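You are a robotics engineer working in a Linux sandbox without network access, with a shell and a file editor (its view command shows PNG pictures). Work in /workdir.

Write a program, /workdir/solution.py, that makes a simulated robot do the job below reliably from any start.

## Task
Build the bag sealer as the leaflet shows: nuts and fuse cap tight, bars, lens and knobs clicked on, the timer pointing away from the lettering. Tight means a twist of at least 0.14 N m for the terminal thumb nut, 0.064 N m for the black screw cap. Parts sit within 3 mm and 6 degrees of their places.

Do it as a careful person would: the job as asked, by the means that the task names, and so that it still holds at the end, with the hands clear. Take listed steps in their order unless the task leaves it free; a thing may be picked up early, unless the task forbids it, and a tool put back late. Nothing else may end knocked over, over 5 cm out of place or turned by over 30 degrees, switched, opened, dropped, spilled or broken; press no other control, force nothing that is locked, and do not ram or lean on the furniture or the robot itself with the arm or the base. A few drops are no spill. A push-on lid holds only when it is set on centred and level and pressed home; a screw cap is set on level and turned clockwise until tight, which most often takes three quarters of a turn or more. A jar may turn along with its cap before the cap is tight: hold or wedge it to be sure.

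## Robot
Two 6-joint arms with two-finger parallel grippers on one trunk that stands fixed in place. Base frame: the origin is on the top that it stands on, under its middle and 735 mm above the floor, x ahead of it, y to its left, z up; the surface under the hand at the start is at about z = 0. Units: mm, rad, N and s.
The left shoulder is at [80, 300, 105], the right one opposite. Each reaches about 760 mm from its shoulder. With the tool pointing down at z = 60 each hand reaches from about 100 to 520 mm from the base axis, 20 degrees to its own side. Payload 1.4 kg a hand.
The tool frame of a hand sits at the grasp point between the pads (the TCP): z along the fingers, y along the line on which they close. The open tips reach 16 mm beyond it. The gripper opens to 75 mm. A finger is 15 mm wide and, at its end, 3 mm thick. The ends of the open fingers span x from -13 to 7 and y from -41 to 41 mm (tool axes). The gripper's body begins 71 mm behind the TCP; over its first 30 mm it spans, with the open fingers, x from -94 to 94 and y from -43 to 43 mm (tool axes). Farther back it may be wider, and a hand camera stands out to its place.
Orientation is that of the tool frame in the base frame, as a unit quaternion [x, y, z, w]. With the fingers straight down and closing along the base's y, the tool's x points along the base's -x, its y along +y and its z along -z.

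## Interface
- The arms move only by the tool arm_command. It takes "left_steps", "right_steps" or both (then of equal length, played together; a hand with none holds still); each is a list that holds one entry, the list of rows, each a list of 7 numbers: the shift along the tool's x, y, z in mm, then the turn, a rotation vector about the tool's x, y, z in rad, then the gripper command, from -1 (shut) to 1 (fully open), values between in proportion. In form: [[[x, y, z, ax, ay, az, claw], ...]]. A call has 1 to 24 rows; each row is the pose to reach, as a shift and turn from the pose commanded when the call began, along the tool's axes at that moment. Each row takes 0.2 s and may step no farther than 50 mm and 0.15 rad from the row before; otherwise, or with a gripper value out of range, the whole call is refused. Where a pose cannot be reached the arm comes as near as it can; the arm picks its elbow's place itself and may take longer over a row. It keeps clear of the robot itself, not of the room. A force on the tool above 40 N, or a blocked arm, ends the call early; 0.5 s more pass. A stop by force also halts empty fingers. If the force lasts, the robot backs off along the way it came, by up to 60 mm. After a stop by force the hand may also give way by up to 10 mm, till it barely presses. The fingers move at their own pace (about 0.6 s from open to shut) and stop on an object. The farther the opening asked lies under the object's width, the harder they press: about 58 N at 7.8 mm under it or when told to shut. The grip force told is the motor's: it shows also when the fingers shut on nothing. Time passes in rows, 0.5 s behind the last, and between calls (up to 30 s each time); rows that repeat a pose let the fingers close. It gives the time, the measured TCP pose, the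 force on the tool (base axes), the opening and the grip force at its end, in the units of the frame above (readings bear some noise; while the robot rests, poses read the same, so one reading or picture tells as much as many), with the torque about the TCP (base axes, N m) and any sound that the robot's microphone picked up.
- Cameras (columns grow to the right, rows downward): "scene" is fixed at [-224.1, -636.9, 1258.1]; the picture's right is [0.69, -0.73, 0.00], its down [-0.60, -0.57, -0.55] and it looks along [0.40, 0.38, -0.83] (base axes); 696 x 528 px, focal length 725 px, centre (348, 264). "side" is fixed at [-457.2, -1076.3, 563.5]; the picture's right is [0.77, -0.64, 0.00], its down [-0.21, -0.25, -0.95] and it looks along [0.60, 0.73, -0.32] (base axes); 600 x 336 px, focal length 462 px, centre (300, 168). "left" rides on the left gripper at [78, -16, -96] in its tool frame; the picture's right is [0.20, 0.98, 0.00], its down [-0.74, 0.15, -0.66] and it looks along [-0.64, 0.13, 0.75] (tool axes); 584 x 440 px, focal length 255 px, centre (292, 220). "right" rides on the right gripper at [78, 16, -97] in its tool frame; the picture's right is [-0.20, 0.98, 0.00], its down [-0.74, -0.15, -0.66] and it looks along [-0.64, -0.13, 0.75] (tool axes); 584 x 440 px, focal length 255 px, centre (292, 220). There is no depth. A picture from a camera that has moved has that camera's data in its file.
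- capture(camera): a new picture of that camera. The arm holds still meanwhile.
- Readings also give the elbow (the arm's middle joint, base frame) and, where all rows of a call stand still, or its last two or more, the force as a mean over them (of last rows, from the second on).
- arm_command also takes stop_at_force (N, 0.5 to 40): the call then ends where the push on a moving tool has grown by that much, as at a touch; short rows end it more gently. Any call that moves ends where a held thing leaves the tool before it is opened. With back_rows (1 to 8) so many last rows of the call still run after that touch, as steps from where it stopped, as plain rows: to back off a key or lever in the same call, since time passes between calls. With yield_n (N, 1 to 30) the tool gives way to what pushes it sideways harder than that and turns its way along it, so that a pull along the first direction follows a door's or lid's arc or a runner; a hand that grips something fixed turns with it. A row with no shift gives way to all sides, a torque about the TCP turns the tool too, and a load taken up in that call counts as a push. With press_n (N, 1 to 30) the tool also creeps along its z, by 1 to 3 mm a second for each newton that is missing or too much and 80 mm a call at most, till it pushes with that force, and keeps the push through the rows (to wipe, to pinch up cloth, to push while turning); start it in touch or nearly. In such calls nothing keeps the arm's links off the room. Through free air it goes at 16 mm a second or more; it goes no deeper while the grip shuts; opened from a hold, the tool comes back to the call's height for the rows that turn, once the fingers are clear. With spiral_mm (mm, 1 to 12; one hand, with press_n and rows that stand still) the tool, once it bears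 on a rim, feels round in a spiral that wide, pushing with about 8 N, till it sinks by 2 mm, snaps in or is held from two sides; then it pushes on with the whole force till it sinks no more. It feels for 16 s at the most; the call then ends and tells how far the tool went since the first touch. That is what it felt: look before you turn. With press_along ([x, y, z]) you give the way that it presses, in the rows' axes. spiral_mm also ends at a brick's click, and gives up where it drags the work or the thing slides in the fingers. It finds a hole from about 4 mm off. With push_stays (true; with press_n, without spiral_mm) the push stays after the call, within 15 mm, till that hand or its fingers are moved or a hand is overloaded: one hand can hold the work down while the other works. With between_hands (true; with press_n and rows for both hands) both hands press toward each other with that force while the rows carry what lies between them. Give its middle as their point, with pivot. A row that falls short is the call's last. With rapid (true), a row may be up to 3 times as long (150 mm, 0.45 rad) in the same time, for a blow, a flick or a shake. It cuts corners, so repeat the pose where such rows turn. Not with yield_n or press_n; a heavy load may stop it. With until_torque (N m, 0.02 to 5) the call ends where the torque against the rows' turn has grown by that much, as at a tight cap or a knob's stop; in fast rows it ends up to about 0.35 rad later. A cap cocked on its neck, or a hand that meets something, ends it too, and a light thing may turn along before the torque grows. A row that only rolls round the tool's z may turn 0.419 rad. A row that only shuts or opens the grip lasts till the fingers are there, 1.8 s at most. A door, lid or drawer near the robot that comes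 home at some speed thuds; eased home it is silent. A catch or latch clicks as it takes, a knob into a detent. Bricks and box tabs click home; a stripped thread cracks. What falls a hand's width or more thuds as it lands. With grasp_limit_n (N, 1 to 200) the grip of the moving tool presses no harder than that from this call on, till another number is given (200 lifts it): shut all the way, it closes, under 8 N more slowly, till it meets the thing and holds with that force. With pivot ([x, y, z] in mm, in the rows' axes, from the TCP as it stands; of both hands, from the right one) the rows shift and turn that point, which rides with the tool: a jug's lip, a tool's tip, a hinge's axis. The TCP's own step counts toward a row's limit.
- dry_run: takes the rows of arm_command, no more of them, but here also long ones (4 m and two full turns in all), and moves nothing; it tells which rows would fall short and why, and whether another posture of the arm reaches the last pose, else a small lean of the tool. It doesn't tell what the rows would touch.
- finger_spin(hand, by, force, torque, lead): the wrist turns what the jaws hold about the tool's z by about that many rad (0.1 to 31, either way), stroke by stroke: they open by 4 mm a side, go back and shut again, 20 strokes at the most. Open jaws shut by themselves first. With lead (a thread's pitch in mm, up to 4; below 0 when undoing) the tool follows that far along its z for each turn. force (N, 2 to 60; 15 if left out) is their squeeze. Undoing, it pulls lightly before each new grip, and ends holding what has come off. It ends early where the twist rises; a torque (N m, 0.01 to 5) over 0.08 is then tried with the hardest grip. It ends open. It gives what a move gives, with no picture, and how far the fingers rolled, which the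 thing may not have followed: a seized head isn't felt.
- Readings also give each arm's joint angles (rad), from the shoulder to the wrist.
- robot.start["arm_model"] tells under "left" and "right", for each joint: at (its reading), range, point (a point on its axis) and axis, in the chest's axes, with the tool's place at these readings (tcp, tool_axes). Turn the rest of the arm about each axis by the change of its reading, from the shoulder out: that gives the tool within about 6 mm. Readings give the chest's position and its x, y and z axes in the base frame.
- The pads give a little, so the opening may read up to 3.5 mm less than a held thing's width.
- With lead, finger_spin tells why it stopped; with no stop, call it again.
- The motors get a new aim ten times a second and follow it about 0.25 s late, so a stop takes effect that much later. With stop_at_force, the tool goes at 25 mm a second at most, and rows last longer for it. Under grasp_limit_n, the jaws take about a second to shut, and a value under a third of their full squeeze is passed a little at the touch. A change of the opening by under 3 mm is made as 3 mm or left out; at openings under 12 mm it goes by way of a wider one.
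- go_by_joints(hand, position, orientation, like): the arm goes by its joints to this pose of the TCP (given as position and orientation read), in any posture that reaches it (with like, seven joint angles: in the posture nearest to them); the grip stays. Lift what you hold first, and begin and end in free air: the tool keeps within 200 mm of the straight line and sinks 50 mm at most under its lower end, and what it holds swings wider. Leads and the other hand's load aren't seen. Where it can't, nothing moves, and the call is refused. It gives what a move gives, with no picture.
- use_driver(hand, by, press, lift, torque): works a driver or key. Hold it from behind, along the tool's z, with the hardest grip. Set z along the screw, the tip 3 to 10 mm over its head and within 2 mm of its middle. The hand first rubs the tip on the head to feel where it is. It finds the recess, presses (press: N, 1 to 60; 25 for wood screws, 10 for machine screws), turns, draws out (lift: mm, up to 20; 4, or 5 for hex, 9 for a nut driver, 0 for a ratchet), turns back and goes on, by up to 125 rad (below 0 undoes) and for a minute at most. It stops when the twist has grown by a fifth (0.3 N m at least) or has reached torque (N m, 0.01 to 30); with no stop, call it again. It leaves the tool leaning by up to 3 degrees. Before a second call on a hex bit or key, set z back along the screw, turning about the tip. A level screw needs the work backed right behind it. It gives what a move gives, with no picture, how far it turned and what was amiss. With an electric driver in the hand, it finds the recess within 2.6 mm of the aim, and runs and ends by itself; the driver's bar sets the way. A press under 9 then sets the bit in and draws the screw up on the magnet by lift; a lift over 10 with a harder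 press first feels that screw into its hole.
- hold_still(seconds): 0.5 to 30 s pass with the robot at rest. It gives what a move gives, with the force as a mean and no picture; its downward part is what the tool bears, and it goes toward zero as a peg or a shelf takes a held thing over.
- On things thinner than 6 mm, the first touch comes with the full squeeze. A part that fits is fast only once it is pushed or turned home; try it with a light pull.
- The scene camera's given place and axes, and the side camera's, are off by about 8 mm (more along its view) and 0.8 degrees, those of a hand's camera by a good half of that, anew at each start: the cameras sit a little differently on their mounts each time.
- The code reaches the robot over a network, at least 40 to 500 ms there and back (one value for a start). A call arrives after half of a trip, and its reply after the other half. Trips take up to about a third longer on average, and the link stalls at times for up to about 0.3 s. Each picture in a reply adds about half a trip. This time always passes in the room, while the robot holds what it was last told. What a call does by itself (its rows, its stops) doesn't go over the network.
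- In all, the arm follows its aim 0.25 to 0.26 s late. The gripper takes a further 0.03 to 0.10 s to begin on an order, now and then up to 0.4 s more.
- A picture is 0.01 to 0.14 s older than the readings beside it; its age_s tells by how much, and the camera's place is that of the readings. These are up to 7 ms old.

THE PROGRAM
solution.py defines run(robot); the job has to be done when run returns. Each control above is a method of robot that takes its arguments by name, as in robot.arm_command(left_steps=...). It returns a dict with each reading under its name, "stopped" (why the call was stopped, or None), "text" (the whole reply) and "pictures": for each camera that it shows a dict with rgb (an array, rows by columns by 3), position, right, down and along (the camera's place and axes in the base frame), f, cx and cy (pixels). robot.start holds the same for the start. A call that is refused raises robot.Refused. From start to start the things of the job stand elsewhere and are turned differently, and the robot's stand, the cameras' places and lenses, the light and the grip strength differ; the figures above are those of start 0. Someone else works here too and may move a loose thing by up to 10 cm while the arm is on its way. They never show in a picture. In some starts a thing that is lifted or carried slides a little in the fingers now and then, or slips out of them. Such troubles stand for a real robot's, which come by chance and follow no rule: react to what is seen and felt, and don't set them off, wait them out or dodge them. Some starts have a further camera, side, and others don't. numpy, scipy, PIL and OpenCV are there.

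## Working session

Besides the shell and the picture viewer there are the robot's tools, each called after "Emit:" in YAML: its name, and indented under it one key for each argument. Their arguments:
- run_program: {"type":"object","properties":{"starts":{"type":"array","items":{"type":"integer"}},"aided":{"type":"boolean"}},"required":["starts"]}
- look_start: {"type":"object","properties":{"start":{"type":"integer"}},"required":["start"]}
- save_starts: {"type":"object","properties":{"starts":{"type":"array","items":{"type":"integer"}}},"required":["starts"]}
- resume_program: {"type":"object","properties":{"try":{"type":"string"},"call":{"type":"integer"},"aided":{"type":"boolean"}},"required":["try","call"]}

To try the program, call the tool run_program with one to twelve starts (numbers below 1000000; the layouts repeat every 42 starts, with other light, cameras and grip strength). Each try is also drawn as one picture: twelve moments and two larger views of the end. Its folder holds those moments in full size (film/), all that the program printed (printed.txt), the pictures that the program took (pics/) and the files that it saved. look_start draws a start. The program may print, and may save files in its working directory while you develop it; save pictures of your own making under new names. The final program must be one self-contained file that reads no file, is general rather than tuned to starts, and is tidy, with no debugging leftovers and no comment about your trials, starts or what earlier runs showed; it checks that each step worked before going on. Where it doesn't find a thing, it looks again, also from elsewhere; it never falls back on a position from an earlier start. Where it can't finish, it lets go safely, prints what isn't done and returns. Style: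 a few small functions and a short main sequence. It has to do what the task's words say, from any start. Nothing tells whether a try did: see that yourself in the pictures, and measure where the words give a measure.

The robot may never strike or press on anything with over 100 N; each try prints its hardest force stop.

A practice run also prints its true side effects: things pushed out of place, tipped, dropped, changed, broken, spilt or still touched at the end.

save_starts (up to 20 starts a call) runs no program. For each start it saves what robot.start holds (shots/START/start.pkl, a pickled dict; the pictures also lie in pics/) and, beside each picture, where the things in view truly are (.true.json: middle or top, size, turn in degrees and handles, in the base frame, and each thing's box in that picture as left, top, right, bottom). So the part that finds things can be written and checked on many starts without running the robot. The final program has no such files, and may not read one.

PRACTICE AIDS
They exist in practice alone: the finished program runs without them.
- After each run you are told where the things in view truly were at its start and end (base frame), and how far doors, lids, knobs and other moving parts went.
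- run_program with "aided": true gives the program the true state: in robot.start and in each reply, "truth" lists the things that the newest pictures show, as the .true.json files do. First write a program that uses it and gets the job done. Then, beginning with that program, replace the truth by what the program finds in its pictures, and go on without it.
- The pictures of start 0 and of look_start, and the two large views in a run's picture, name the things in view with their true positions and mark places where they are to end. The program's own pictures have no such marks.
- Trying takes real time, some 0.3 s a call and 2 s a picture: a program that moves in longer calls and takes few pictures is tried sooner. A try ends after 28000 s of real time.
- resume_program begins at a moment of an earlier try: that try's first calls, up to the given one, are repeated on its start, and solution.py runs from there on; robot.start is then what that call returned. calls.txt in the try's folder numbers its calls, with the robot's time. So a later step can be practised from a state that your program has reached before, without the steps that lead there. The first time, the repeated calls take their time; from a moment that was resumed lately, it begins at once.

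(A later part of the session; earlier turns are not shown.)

```bash
cd /workdir && ls && wc -l src/* && cat mk.sh
```

```text
__pycache__
dev.py
kin.py
lg.sh
mk.sh
mont.py
pics
runs
shots
sn.py
solution.py
src
start0
tmp
   152 src/a_geom.py
    62 src/b_kin.py
   205 src/c_see.py
    93 src/d_models.py
    42 src/e1.py
    10 src/e2.py
    27 src/e3.py
    36 src/e4.py
    23 src/e5.py
    29 src/e6.py
    15 src/e7.py
    15 src/e_cal.py
   189 src/f_arm.py
   209 src/g_plan.py
   138 src/h_cell.py
   220 src/i_find.py
   184 src/j_move.py
    25 src/x_arm0.py
    56 src/x_core.py
    53 src/x_dev.py
    20 src/x_filter.py
    20 src/x_log.py
    40 src/x_truth.py
    94 src/x_vis0.py
  1957 total
#!/bin/bash
cd /workdir/src; f=""; for n in a_geom b_kin c_see d_models e_cal f_arm g_plan h_cell i_find j_move x_log x_truth "$@"; do [ -f $n.py ] && f="$f $n.py"; done; cat $f > ../solution.py; python3 -m py_compile ../solution.py
```

```bash
cd /workdir && cat src/a_geom.py src/b_*.py
```

```text
"""Builds the bag sealer with two soft arms, guided by the hand cameras."""
import contextlib
import copy
import functools
import itertools
from dataclasses import dataclass

import cv2
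import numpy as np
from scipy.linalg import block_diag
from scipy.spatial import ConvexHull
from scipy.spatial.transform import Rotation

# ---------------------------------------------------------------- poses (4 x 4, mm)

X, Y, Z = np.eye(3)
rad = np.radians
norm = np.linalg.norm
inv = np.linalg.inv


def unit(v):
    return v / np.maximum(norm(v, axis=-1, keepdims=True), 1e-9)


def pose(shift=(0, 0, 0), turn=(0, 0, 0)):
    """A pose from a shift and a rotation vector, or many from many."""
    shift, turn = np.broadcast_arrays(shift, np.asarray(turn, float))
    T = np.zeros(shift.shape[:-1] + (4, 4))
    T[..., :3, :3] = Rotation.from_rotvec(turn.reshape(-1, 3).copy()).as_matrix().reshape(turn.shape + (3,))
    T[..., :3, 3], T[..., 3, 3] = shift, 1
    return T


def at(x=0.0, y=0.0, z=0.0):
    return pose(np.stack(np.broadcast_arrays(x, y, z), -1))


def turn(axis, degrees):
    return pose(turn=np.multiply.outer(rad(degrees), axis))


def place(T, points):
    """Points moved by a pose, or by each of many poses."""
    shift = T[:3, 3] if T.ndim == 2 else T[..., None, :3, 3]
    return np.asarray(points, float) @ T[..., :3, :3].swapaxes(-1, -2) + shift


def twist(T):
    """Shift and rotation vector of a pose: the reverse of pose()."""
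    return np.r_[T[:3, 3], Rotation.from_matrix(T[:3, :3]).as_rotvec()]


def moved(T, step):
    return T @ pose(step[..., :3], step[..., 3:])


def adjoint(T):
    """Takes a twist from the frame T to the frame that T is given in."""
    R = T[..., :3, :3]
    return np.block([[R, np.cross(T[..., :3, 3:], R, axis=-2)], [np.zeros_like(R), R]])


def doubt(mm, degrees, frame=np.eye(4)):
    """Covariance of a pose that may be shifted along and turned about the axes of a frame."""
    root = adjoint(frame) * np.r_[np.ones(3) * mm, np.ones(3) * rad(degrees)]
    return root @ root.T


def angle(u, v):
    return np.degrees(np.arccos(np.clip(unit(u) @ unit(v), -1, 1)))


# ---------------------------------------------------------------- shapes made of convex solids

class Solid:
    """The convex hull of some points, in one of the colours."""

    def __init__(self, points, colour):
        self.points, self.colour = np.asarray(points, float), colour
        hull = ConvexHull(self.points)
        face, corner = np.nonzero(hull.neighbors > np.arange(len(hull.neighbors))[:, None])
        normals = np.stack([hull.equations[face, :3], hull.equations[hull.neighbors[face, corner], :3]], 1)
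        ends = np.stack([hull.simplices[face, (corner + k) % 3] for k in (1, 2)], 1)
        bent = (normals[:, 0] * normals[:, 1]).sum(1) < 0.99999
        self.ends, self.normals = ends[bent], normals[bent]
        self.planes = np.unique(hull.equations.round(5), axis=0)
        a, b = self.points[self.ends.T]
        offsets = self.points - a[:, None]
        in_face = abs(self.normals @ offsets.swapaxes(1, 2)) < 0.01
        self.broad = (in_face & (norm(np.cross(offsets, unit(b - a)[:, None]), axis=2) > 9)[:, None]).any(2)


def box(xs, ys, zs, colour, fillet=0.0, frame=np.eye(4)):
    corners = np.array(list(itertools.product(xs, ys, zs)), float)
    if fillet:
        out = np.sign(corners - corners.mean(0))
        ball = unit(np.array([d for d in itertools.product((0, 1), repeat=3) if any(d)], float))
        corners = (corners[:, None] + fillet * out[:, None] * (ball - 1)).reshape(-1, 3)
    return Solid(place(frame, corners), colour)


def lathe(profile, colour, frame=np.eye(4), sides=20):
    """A solid of revolution about the frame's z, from (radius, z) pairs."""
    a = np.arange(sides) * 2 * np.pi / sides
    grow = 1 + (np.pi / sides) ** 2 / 3
    rings = [np.c_[grow * r * np.cos(a), grow * r * np.sin(a), np.full(sides, z)] for r, z in profile]
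    return Solid(place(frame, np.vstack(rings)), colour)


def rod(radius, z0, z1, colour, frame=np.eye(4)):
    return lathe([(radius, z0), (radius, z1)], colour, frame, 12 if radius < 4 else 20)


class Shape:
    """A rigid thing made of solids, in its own frame."""

    def __init__(self, solids):
        self.solids = solids
        self.points = np.vstack([s.points for s in solids])
        first = np.cumsum([0] + [len(s.points) for s in solids])
        self.ends = np.vstack([s.ends + k for s, k in zip(solids, first)])
        self.normals = np.vstack([s.normals for s in solids])
        self.broad = np.vstack([s.broad for s in solids])
        self.owner = np.concatenate([np.full(len(s.ends), k) for k, s in enumerate(solids)])
        self.colours = np.array([s.colour for s in solids])
        self.crease = (self.normals[:, 0] * self.normals[:, 1]).sum(1) < 0.6
        self.lo = np.array([s.points.min(0) for s in solids])
        self.hi = np.array([s.points.max(0) for s in solids])

    def cast(self, eye, targets):
        """Where the rays from eye first hit (1 is at the target), and which solid."""
        rays = targets - eye
        first, hit = np.full(len(rays), np.inf), np.full(len(rays), -1)
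        slope = 1 / np.where(np.abs(rays) < 1e-9, 1e-9, rays)
        a, b = (self.lo - eye)[:, None] * slope, (self.hi - eye)[:, None] * slope
        near = np.minimum(a, b).max(2) <= np.maximum(a, b).min(2)
        for k in np.flatnonzero(near.any(1)):
            planes, i = self.solids[k].planes, np.flatnonzero(near[k])
            rate = rays[i] @ planes[:, :3].T
            t = -(planes[:, :3] @ eye + planes[:, 3]) / np.where(np.abs(rate) < 1e-9, 1e-9, rate)
            enter = np.where(rate < -1e-9, t, -np.inf).max(1)
            good = (enter <= np.where(rate >= -1e-9, t, np.inf).min(1)) & (enter > 0) & (enter < first[i])
            first[i[good]], hit[i[good]] = enter[good], k
        return first, hit

    def sample(self, spacing):
        """Points along the edges."""
        a, b = self.points[self.ends.T]
        counts = np.ceil(norm(b - a, axis=1) / spacing).astype(int) + 1
        points = np.vstack([np.linspace(p, q, n) for p, q, n in zip(a, b, counts)])
        return points[np.unique(np.round(points * 2 / spacing), axis=0, return_index=True)[1]]


# ---------------------------------------------------------------- kinematics

JOINTS = [0, 1, 3, 4, 5, 6]
DOWN = turn(Y, 180)


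class Chain:
    """One arm: a swivel, three parallel joints and a wrist of two crossing axes."""

    def __init__(self, model, chest):
        self.zero = np.array(model["at"])[JOINTS]
        self.limits = np.array(model["range"])[JOINTS]
        self.axes = unit(np.array(model["axis"])[JOINTS])
        self.points = np.array(model["point"])[JOINTS] + chest
        self.tool = pose(np.add(model["tcp"], chest), Rotation.from_matrix(np.transpose(model["tool_axes"])).as_rotvec())
        square = np.r_[0, self.zero[1:4], np.pi / 2, 0]
        self.tool, self.axes, self.points = self.links(square)
        self.zero = square
        along = np.linalg.lstsq(np.c_[self.axes[4], -self.axes[5]], self.points[5] - self.points[4], rcond=None)[0]
        self.wrist = self.points[4] + along[0] * self.axes[4]

    def links(self, q):
        """The tool's pose, and each joint's axis and a point on it."""
        T, axes, points = np.broadcast_to(np.eye(4), q.shape[:-1] + (4, 4)), [], []
        for axis, point, change in zip(self.axes, self.points, (q - self.zero).T):
            axes.append(T[..., :3, :3] @ axis)
            points.append(T[..., :3, :3] @ point + T[..., :3, 3])
            T = T @ pose(point, np.multiply.outer(change, axis)) @ pose(-point)
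        return T @ self.tool, np.stack(axes, -2), np.stack(points, -2)

    def jacobian(self, q):
        """Twist of the tool, in its own axes, for each joint."""
        T, axes, points = self.links(q)
        R = T[..., :3, :3]
        return np.concatenate([np.cross(axes, T[..., None, :3, 3] - points) @ R, axes @ R], -1).swapaxes(-1, -2)

    def forward(self, q):
        return self.links(q)[0]

    def solve(self, poses):
        """Joint angles for many poses, and how far each is inside the joints' ranges."""
        M = np.reshape(poses, (-1, 4, 4)) @ inv(self.tool)
        wrist = M[:, :3, :3] @ self.wrist + M[:, :3, 3]
        out = wrist - self.points[0]
        swivel = np.arctan2(out[:, 1], out[:, 0])
        R = (pose(turn=np.outer(-swivel, Z)) @ M)[:, :3, :3]
        basis = Rotation.from_matrix(np.c_[self.axes[4], self.axes[1], np.cross(self.axes[4], self.axes[1])])
        pitch, lean, roll = (basis.inv() * Rotation.from_matrix(R) * basis).as_euler("YXZ").T
        flat = lambda v: v[..., 0] - 1j * v[..., 2]
        shoulder, elbow, hand = flat(self.points[1:4] - self.points[0])
        reach = np.hypot(out[:, 0], out[:, 1]) - 1j * out[:, 2] - shoulder
        reach -= (flat(self.wrist - self.points[0]) - hand) * np.exp(1j * pitch)
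        upper, fore = elbow - shoulder, hand - elbow
        cosine = (abs(reach) ** 2 - abs(upper) ** 2 - abs(fore) ** 2) / (2 * abs(upper * fore))
        bend = np.arccos(np.clip(cosine, -1, 1)) - np.angle(fore / upper)
        lift = np.angle(reach / (upper + fore * np.exp(1j * bend)))
        roll *= np.sign(basis.apply(Z) @ self.axes[5])
        q = self.zero + np.c_[swivel * self.axes[0, 2], lift, bend, pitch - lift - bend, lean, roll]
        room = np.minimum(q - self.limits[:, 0], self.limits[:, 1] - q).min(1)
        return q, np.minimum(room, 3 * (1 - abs(cosine)))
```

```bash
cd /workdir && cat src/c_see.py src/d_models.py src/e_cal.py
```

```text
# ---------------------------------------------------------------- colours

TABLE = np.array([130.0, 106.0, 80.0])
# darkest tone, lightest tone and tolerance, under a light that shows the table top as TABLE
TONES = np.array([
    [50, 40, 28, 200, 168, 130, 7],
    [22, 40, 42, 100, 172, 184, 9],
    [8, 8, 8, 80, 78, 76, 7],
    [25, 24, 22, 255, 252, 248, 16],
    [26, 17, 3, 245, 190, 65, 13],
    [90, 86, 80, 265, 255, 240, 8],
    [22, 28, 38, 100, 122, 150, 7],
    [65, 66, 65, 215, 220, 220, 7],
    [54, 35, 17, 210, 150, 90, 7],
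    [95, 52, 27, 255, 172, 102, 12],
    [90, 48, 8, 240, 138, 25, 12],
    [70, 20, 17, 215, 62, 52, 12],
    [90, 85, 75, 245, 234, 213, 6]], np.float32)
WOOD, TEAL, BLACK, STEEL, BRASS, WHITE, BLUE, GREY, TAN, COPPER, ORANGE, RED, CREAM = range(len(TONES))


def mismatch(rgb, colour):
    """How far pixels are from a colour, in units of its tolerance."""
    tone = TONES[colour]
    span, rest = tone[..., 3:6] - tone[..., :3], rgb - tone[..., :3]
    share = np.clip((rest * span).sum(-1) / (span * span).sum(-1), 0, 1)
    return norm(rest - share[..., None] * span, axis=-1) / tone[..., 6] * 160 / (rgb.max(-1) + 40)


def likeness(rgb, colour):
    return 1 / (1 + (mismatch(rgb, colour) / 1.6) ** 4)


def table_tone(rgb):
    """The colour of the wood in a picture, if it shows enough of it."""
    pixels = rgb[::4, ::4].reshape(-1, 3).astype(float)
    red, green, blue = np.log(pixels + 12).T
    wood = (abs(red - green - 0.24) < 0.14) & (abs(blue - green + 0.32) < 0.18)
    return [np.median(pixels[wood], 0)] if wood.mean() > 0.1 else []


# ---------------------------------------------------------------- fitting shapes to pictures

class View:
    """A picture, the pose of its camera, and the things that stand before the lens."""

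    def __init__(self, picture, gain, T, near=()):
        self.rgb = cv2.GaussianBlur(picture["rgb"].astype(np.float32), (0, 0), 0.6) * gain.astype(np.float32)
        self.f, self.centre = picture["f"], np.array([picture["cx"], picture["cy"]]) - 0.5
        self.size = np.array(self.rgb.shape[1::-1]) * [1, 0.76]
        self.T, self.near = T, list(near)

    def pixels(self, points):
        """The pixels of points in the base frame, and whether the picture takes them in."""
        C = place(inv(self.T), points)
        uv = self.f * C[..., :2] / np.maximum(C[..., 2:], 5.0) + self.centre
        return uv, (C[..., 2] > 20) & (uv > 3).all(-1) & (uv < self.size - 4).all(-1)

    def colours(self, uv):
        uv = uv.astype(np.float32)
        return cv2.remap(self.rgb, uv[..., 0], uv[..., 1], cv2.INTER_LINEAR, borderMode=cv2.BORDER_REPLICATE)

    def cast(self, things, points):
        """What the camera sees toward each point: how many mm beyond it, and in which colour."""
        eye = self.T[:3, 3]
        first, colour = np.full(len(points), np.inf), np.full(len(points), WOOD)
        for shape, T in things + [(shape, self.T @ U) for shape, U in self.near]:
            share, solid = shape.cast(place(inv(T), eye), place(inv(T), points))
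            colour = np.where(share < first, shape.colours[solid], colour)
            first = np.minimum(first, share)
        return (first - 1) * norm(points - eye, axis=1), colour


def outline(view, shape, T, count):
    """Points on the edges that face the camera, but for those of broad faces seen at a graze, which act as mirrors."""
    eye = inv(T)[:3] @ view.T[:, 3]
    a, b = shape.points[shape.ends.T]
    facing = ((eye - a)[:, None] * shape.normals).sum(2) > 0
    edge = np.flatnonzero((facing[:, 0] != facing[:, 1]) | (facing.all(1) & shape.crease))
    a, b = a[edge], b[edge]
    sight = (a + b) / 2 - eye
    length = view.f * norm(np.cross(b - a, sight), axis=1) / (sight * sight).sum(1)
    total = np.cumsum(length)
    spacing = max(1.5, total[-1] / count)
    marks = np.arange(spacing / 2, total[-1], spacing)
    k = np.searchsorted(total, marks)
    edge, points = edge[k], a[k] + (b - a)[k] * ((total[k] - marks) / length[k])[:, None]
    slant = (unit(eye - points)[:, None] * shape.normals[edge]).sum(2)
    shown = view.pixels(place(T, points))[1] & ~(shape.broad[edge] & (slant > 0) & (slant < 0.2)).any(1)
    return edge[shown], place(T, points[shown])


class Edges:
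    """The visible edge points of a shape, and where across each the picture shows an edge of that kind."""

    def __init__(self, view, shape, T, others, reach, count):
        edge, points = outline(view, shape, T, count)
        sight = points - view.T[:3, 3]
        along = np.diff(shape.points[shape.ends[edge]], axis=1)[:, 0] @ T[:3, :3].T
        out = unit(np.cross(along, sight))
        out *= np.where((out * (shape.normals[edge].sum(1) @ T[:3, :3].T)).sum(1) < 0, -1, 1)[:, None]
        pixel = sight @ view.T[:3, 2:3] / view.f
        things = [(shape, T), *others]
        clear = view.cast(things, points)[0] > -0.7
        beyond, behind = view.cast(things, points + 1.5 * pixel * out)
        keep = clear & (beyond > -8)
        self.edge, self.points, pixel, out = edge[keep], points[keep], pixel[keep], out[keep]
        self.offset = self.weight = np.zeros((0, 1))
        across = out @ view.T[:3, :2]
        self.slope = out / pixel / norm(across, axis=1, keepdims=True)
        if len(out):
            self.search(view, unit(across), shape.colours[shape.owner[self.edge]], behind[keep], reach)

    def search(self, view, across, inside, outside, reach):
        steps = np.arange(-reach - 2, reach + 2.1, 0.5)
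        line = view.pixels(self.points)[0][:, None] + steps[:, None] * across[:, None]
        aside = (across[:, ::-1] * [1, -1])[:, None]
        rgb = sum(view.colours(line + k * aside) for k in (-0.8, 0, 0.8)) / 3
        change = norm(rgb[:, 2:] - rgb[:, :-2], axis=2)[:, 2:-2]
        before, here, after = change[:, :-2], change[:, 1:-1], change[:, 2:]
        offset = steps[4:-4] + 0.25 * (before - after) / np.minimum(before - 2 * here + after, -1e-6)
        strength = np.clip(here / (rgb[:, 4:-4].mean(2) + 25) / 0.12, 0, 1) ** 1.5 * ((here >= before) & (here > after))
        mirror = (inside == STEEL) & (outside != STEEL)
        wrong = mismatch(rgb, np.where(mirror, outside, inside)[:, None])
        inner, outer = wrong[:, :-8], wrong[:, 8:]
        inner, outer = np.where(mirror[:, None], (outer, inner), (inner, outer))
        border = np.clip(1.6 * (outer - inner) / (outer + 1), 0, 1)
        crease = 0.5 / (1 + (np.maximum(inner, outer) / 2.5) ** 4)
        weight = strength * np.where((inside == outside)[:, None], crease, np.maximum(border, 0.2 * crease))
        best = np.argsort(-weight + 1e-3 * abs(steps[4:-4]), axis=1)[:, :8]
        self.offset, self.weight = np.take_along_axis(offset, best, 1), np.take_along_axis(weight, best, 1)

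    def pull(self, shift, blur):
        """Where each point should lie, given its present shift in pixels, and how sure that is."""
        weight = self.weight * np.exp(-0.5 * (np.clip((self.offset - shift[:, None]) / blur, -9, 9)) ** 2)
        total = weight.sum(1)
        return (weight * self.offset).sum(1) / (total + 1e-12), total / (total + 0.2)


@dataclass
class Sight:
    """A shape in a picture. H tells how the numbers sought move it; it may also be off by slack."""
    view: View
    shape: Shape
    T: np.ndarray
    others: list
    H: np.ndarray
    slack: np.ndarray


@dataclass
class Fit:
    """The step found and the share of edge points that bear it out: for all sights together, and for each."""
    step: np.ndarray
    support: float
    steps: np.ndarray = None
    supports: list = None
    T: np.ndarray = None


def align(sights, cov, count=500, blur=20.0, mean=None):
    """The step of the numbers sought that lays the shapes' edges on those of the pictures, from coarse to fine."""
    mean = np.zeros(len(cov)) if mean is None else mean
    steps, eye = np.zeros((len(sights), 6)), np.eye(6)
    blur = np.clip(max(image_doubt(s.shape, s.T, s.H @ cov @ s.H.T + s.slack, s.view) for s in sights), 1.0, blur)
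    while True:
        poses = [moved(s.T, step) for s, step in zip(sights, steps)]
        edges = [Edges(s.view, s.shape, T, s.others, int(2.5 * blur) + 1, count) for s, T in zip(sights, poses)]
        slopes = [np.c_[e.slope @ s.T[:3, :3], np.cross(e.points - T[:3, 3], e.slope) @ s.T[:3, :3]]
                  for s, e, T in zip(sights, edges, poses)]
        start, last = steps.copy(), blur < 1.5
        for blur in np.geomspace(blur, max(0.8, blur / 2.5), 7):
            terms, sure = [], []
            for s, e, J, step, base in zip(sights, edges, slopes, steps, start):
                target, weight = e.pull(J @ (step - base), blur)
                sure.append(weight)
                weighted = J.T * weight / max(1.0, blur) ** 2
                terms.append(np.linalg.solve(eye + weighted @ J @ s.slack, weighted @ np.c_[J, target + J @ base]))
            common = np.linalg.solve(np.eye(len(cov)) + cov @ sum(s.H.T @ t[:, :6] @ s.H for s, t in zip(sights, terms)),
                                     mean + cov @ sum(s.H.T @ t[:, 6] for s, t in zip(sights, terms)))
            steps = np.array([s.H @ common + s.slack @ (t[:, 6] - t[:, :6] @ s.H @ common) for s, t in zip(sights, terms)])
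        if last:
            support = lambda weights: weights.sum() / (len(weights) + 5)
            return Fit(common, support(np.concatenate(sure)), steps, [support(weights) for weights in sure])


def fit(shape, T, cov, views, others=(), slack=(0, 0), count=500):
    """The pose near T at which the pictures show a shape; each camera may be off by slack (mm, degrees)."""
    found = align([Sight(view, shape, T, others, np.eye(6), doubt(*slack, inv(T) @ view.T)) for view in views], cov, count)
    found.T = moved(T, found.step)
    return found


def image_doubt(shape, T, cov, view):
    """By about how many pixels a pose's doubt moves the shape in a picture."""
    points = shape.points[view.pixels(place(T, shape.points))[1]][::7]
    if not len(points):
        return 0.0
    values, vectors = np.linalg.eigh(cov)
    roots = (vectors * np.sqrt(np.abs(values))).T
    here = view.pixels(place(T, points))[0]
    shifts = np.array([view.pixels(place(moved(T, root), points))[0] - here for root in roots])
    return np.sqrt(np.median((shifts ** 2).sum((0, 2))) / 2)


# ---------------------------------------------------------------- the gripper and the things of the job

def fingers(gap, grow=0.0):
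    """Two wedges, from sections: z, back x, offset of the pad, thickness."""
    sections = [(15.8 + grow, -4.5, 0, 2.6), (10.5, -9.7, 0, 3.9), (-8.5, -25.4, 0.65, 5.9), (-53, -68, 4.9, 20.1), (-61.5, -76, 5.15, 20.2)]
    shape = Shape([Solid([(x, side * (gap / 2 + y), z) for z, back, pad, thick in sections[k:k + 2]
                          for x, y in ((6 + grow, pad - grow), (6 + grow, pad + thick + grow),
                                       (back - grow, 0.77 * pad - grow), (back - grow, pad + 0.7 * thick + grow))], BLACK)
                   for side in (-1, 1) for k in range(4)])
    z = shape.points[shape.ends, 2]
    shape.crease &= (abs(z[:, 0] - z[:, 1]) > 1) | (z.max(1) < -61)
    return shape


DECK = 62.0
SEAL, HINGE = at(68, 12, DECK), at(-150, 12, DECK + 30)
SPRING_PEG, HOLDER, LAMP, DIAL = at(-48, 12, DECK), at(-40, -37, DECK), at(12, -40, DECK), at(-98, -33, DECK)
SOCKET = at(-65, -80)


def body_shape():
    """The sealer's body: x runs from the hinge to the seal, and the lettering faces -y."""
    solids = [box((-175, 175), (-54.85, 54.85), (3.1, DECK), TEAL, 4.1),
              lathe([(4.7, 0), (4.7, 14.2), (3.6, 17.7)], STEEL, SPRING_PEG),
              rod(10.9, 0, 5.2, BLACK, HOLDER), rod(7, 5.2, 19.2, BLACK, HOLDER),
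              lathe([(4.4, 0), (4.4, 6), (3, 8.8)], CREAM, LAMP),
              rod(6, 0, 1.8, STEEL, DIAL), lathe([(2.85, 1.8), (2.85, 10.2), (2, 12.6)], STEEL, DIAL, 12)]
    for k in range(8):
        half = 1.0 if k else 1.6
        solids.append(box((16.1, 20.8), (-half, half), (0, 0.3), WHITE, frame=DIAL @ turn(Z, 90 - k * 270 / 7)))
    cheek = [(13.7 * np.cos(a), 13.7 * np.sin(a)) for a in np.linspace(0, np.pi, 11)] + [(-13.7, -30), (13.7, -30)]
    saddle = [(0, -30), (0, -17.1), (9.8, -7.1), (16.9, -7.1), (16.9, -30)]
    for half in (np.eye(4), turn(Z, 180)):
        seal, hinge = SEAL @ half, HINGE @ half
        solids += [box((-50, 50), (16.1, 26.5), (0, 1.4), STEEL, frame=seal),
                   box((65.55, 68.45), (-10.3, 10.3), (0, 6.4), STEEL, frame=seal),
                   rod(6.9, 0, 15.7, BRASS, seal @ at(82)), rod(2.3, 15.7, 32.2, BRASS, seal @ at(82)),
                   Solid(place(hinge, [(x, y, z) for x, z in cheek for y in (13.75, 19.55)]), TEAL),
                   Solid(place(hinge, [(x, y, z) for x, z in saddle for y in (-13.6, 13.6)]), TEAL)]
        for side in (-1, 1):
            solids += [box((55.8, 65.55), (7.75 * side, 10.3 * side), (0, 6.4), STEEL, frame=seal),
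                       lathe([(2.05, 1.4), (2.05, 9.3), (1.2, 11.2)], STEEL, seal @ at(36 * side, 18.8), 12)]
    return Shape(solids)


def tray_outline(colour):
    """Only the outline of a tray, since its rim shows several lines close together."""
    shape = Shape([box((-105, 105), (-120, 120), (0, 10.3), colour, 1.2)])
    shape.crease[:] = False
    return shape


def tray_shape(colour):
    solids = [box((-104, 104), (-119, 119), (1, 6), colour)]
    for k in (-1, 1):
        solids += [box((-105, 105), (116 * k, 120 * k), (0, 10.3), colour), box((101 * k, 105 * k), (-120, 120), (0, 10.3), colour)]
    if colour == BLUE:
        solids += [box((x - 3, x + 3), (17, 47), (6, 15), BLUE) for x in (-50, 50)]
        solids += [rod(radius, 6, top, BLUE, at(x, -75)) for x, radius, top in ((-60, 1.7, 11), (0, 1.7, 11), (60, 4, 18))]
    else:
        solids += [box((50, 70), (y - 2, y + 2), (6, 15), GREY) for y in (-9, 16)] + [rod(8, 6, 14, GREY, SOCKET)]
    return Shape(solids)


def hole(radius, z, colour, frame=np.eye(4)):
    """The mouth of a hole, as a flat spot on a face."""
    return lathe([(radius, z - 0.15), (radius, z + 0.15)], colour, frame, 14)


LEAFLET = Shape([box((0, 1.5), (-212, 212), (1, 300), WHITE, frame=turn(Y, 27.5))])
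REST = Shape([box((15, 215), (-25, 25), (-26, -7), TAN)])
SIDES, ACROSS = (-1, 1), turn(X, 90)
SHAPES = {name: Shape(solids) for name, solids in {
    "insulator": [box((-64.9, 64.9), (-6.9, 6.9), (0.2, 15.9), WHITE)],
    "strip": [box((-75, 75), (-3.05, 3.05), (0.5, 1.1), STEEL), *(rod(7.7, 0.2, 3.6, COPPER, at(82 * k)) for k in SIDES),
              *(hole(3.65, 3.6, STEEL, at(82 * k)) for k in SIDES)],
    "nut": [rod(6, 0, 4.5, BRASS), rod(10.35, 4.5, 14, BRASS), hole(3.5, 14, BRASS)],
    "cover": [box((-54.1, 54.1), (-9.55, 9.55), (0.7, 19.6), TAN),
              *(box((-54.1, 54.1), (9.55 * k, 15.2 * k), (0.3, 0.9), TAN) for k in SIDES)],
    "bar": [box((-50, 50), (-7.8, 7.8), (0, 8), STEEL), box((-12.7, 12.7), (-4.7, 4.7), (6.5, 30), BLACK, 1.5),
            *(hole(3, 8, STEEL, at(36 * k)) for k in SIDES)],
    "spring": [rod(8.4, 0.5, 40.5, STEEL)],
    "fuse": [rod(2.9, 0, 6, STEEL), rod(2.85, 6, 26, CREAM), rod(2.9, 26, 32, STEEL)],
    "timer": [lathe([(13.95, 0), (13.95, 16.3), (13.3, 18)], CREAM), box((-0.95, 0.95), (2, 12), (17, 18.1), BLACK), hole(4, 0, CREAM)],
    "lens": [lathe([(7.75, 0), (7.75, 10), (7.3, 12.5), (5.4, 15), (2, 16.4)], ORANGE), hole(5, 0, ORANGE)],
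    "cap": [lathe([(11.55, 0.1), (11.55, 26.2), (10.75, 29.8)], BLACK)],
    "lever": [box((5, 289.8), (-12.7, 12.7), (-5.9, 10.5), TEAL, 1.2), rod(12.1, -12.6, 12.6, TEAL, ACROSS),
              box((-39, -9), (-12.65, 12.65), (-2.2, 16.5), STEEL, 1.2),
              lathe([(4.8, 10.5), (4.8, 19.6), (4, 22.5)], STEEL, at(262), 12)],
    "pin": [rod(8.7, 0, 17.9, RED), lathe([(2.7, 0), (2.7, -43.5), (1.4, -45.9)], STEEL, sides=12)],
    "knob": [rod(9, 0, 17, BLACK), lathe([(14, 17), (19.45, 21.3), (19.45, 29.8), (17.05, 34)], BLACK)]}.items()}


# ---------------------------------------------------------------- calibration of the arms on the things that stand still

FLAW_MEAN = np.r_[np.zeros(6), 0.006, 0.005, 0.014, 0, 0, -1, 0, -0.013, 0, np.zeros(6)]
FLAW_SIZE = np.r_[0.02, 0.01, 0.01, 0.035, 0.03, 0.04, [0.008] * 3, 5, 2.5, 1.2, 0.006, 0.006, 0.004, [0.7] * 3, [0.004] * 3]
PLAY = np.array([3.4, 1.2, 1.0, 1.2, 1.5, 2.3]) / 1000


def flaw_slopes(chain, q):
    """How joint offsets, sag and a displaced base or hand put the tool off its reading."""
    T, axes, points = chain.links(q)
    J = chain.jacobian(q)
    lever = (np.cross(Z, T[..., None, :3, 3] - points) * axes).sum(-1)[..., None, :] / 300
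    return np.concatenate([J, (J * lever)[..., 1:4], adjoint(inv(T) @ at(*chain.points[0, :2])), 0 * J + np.eye(6)], -1)
```

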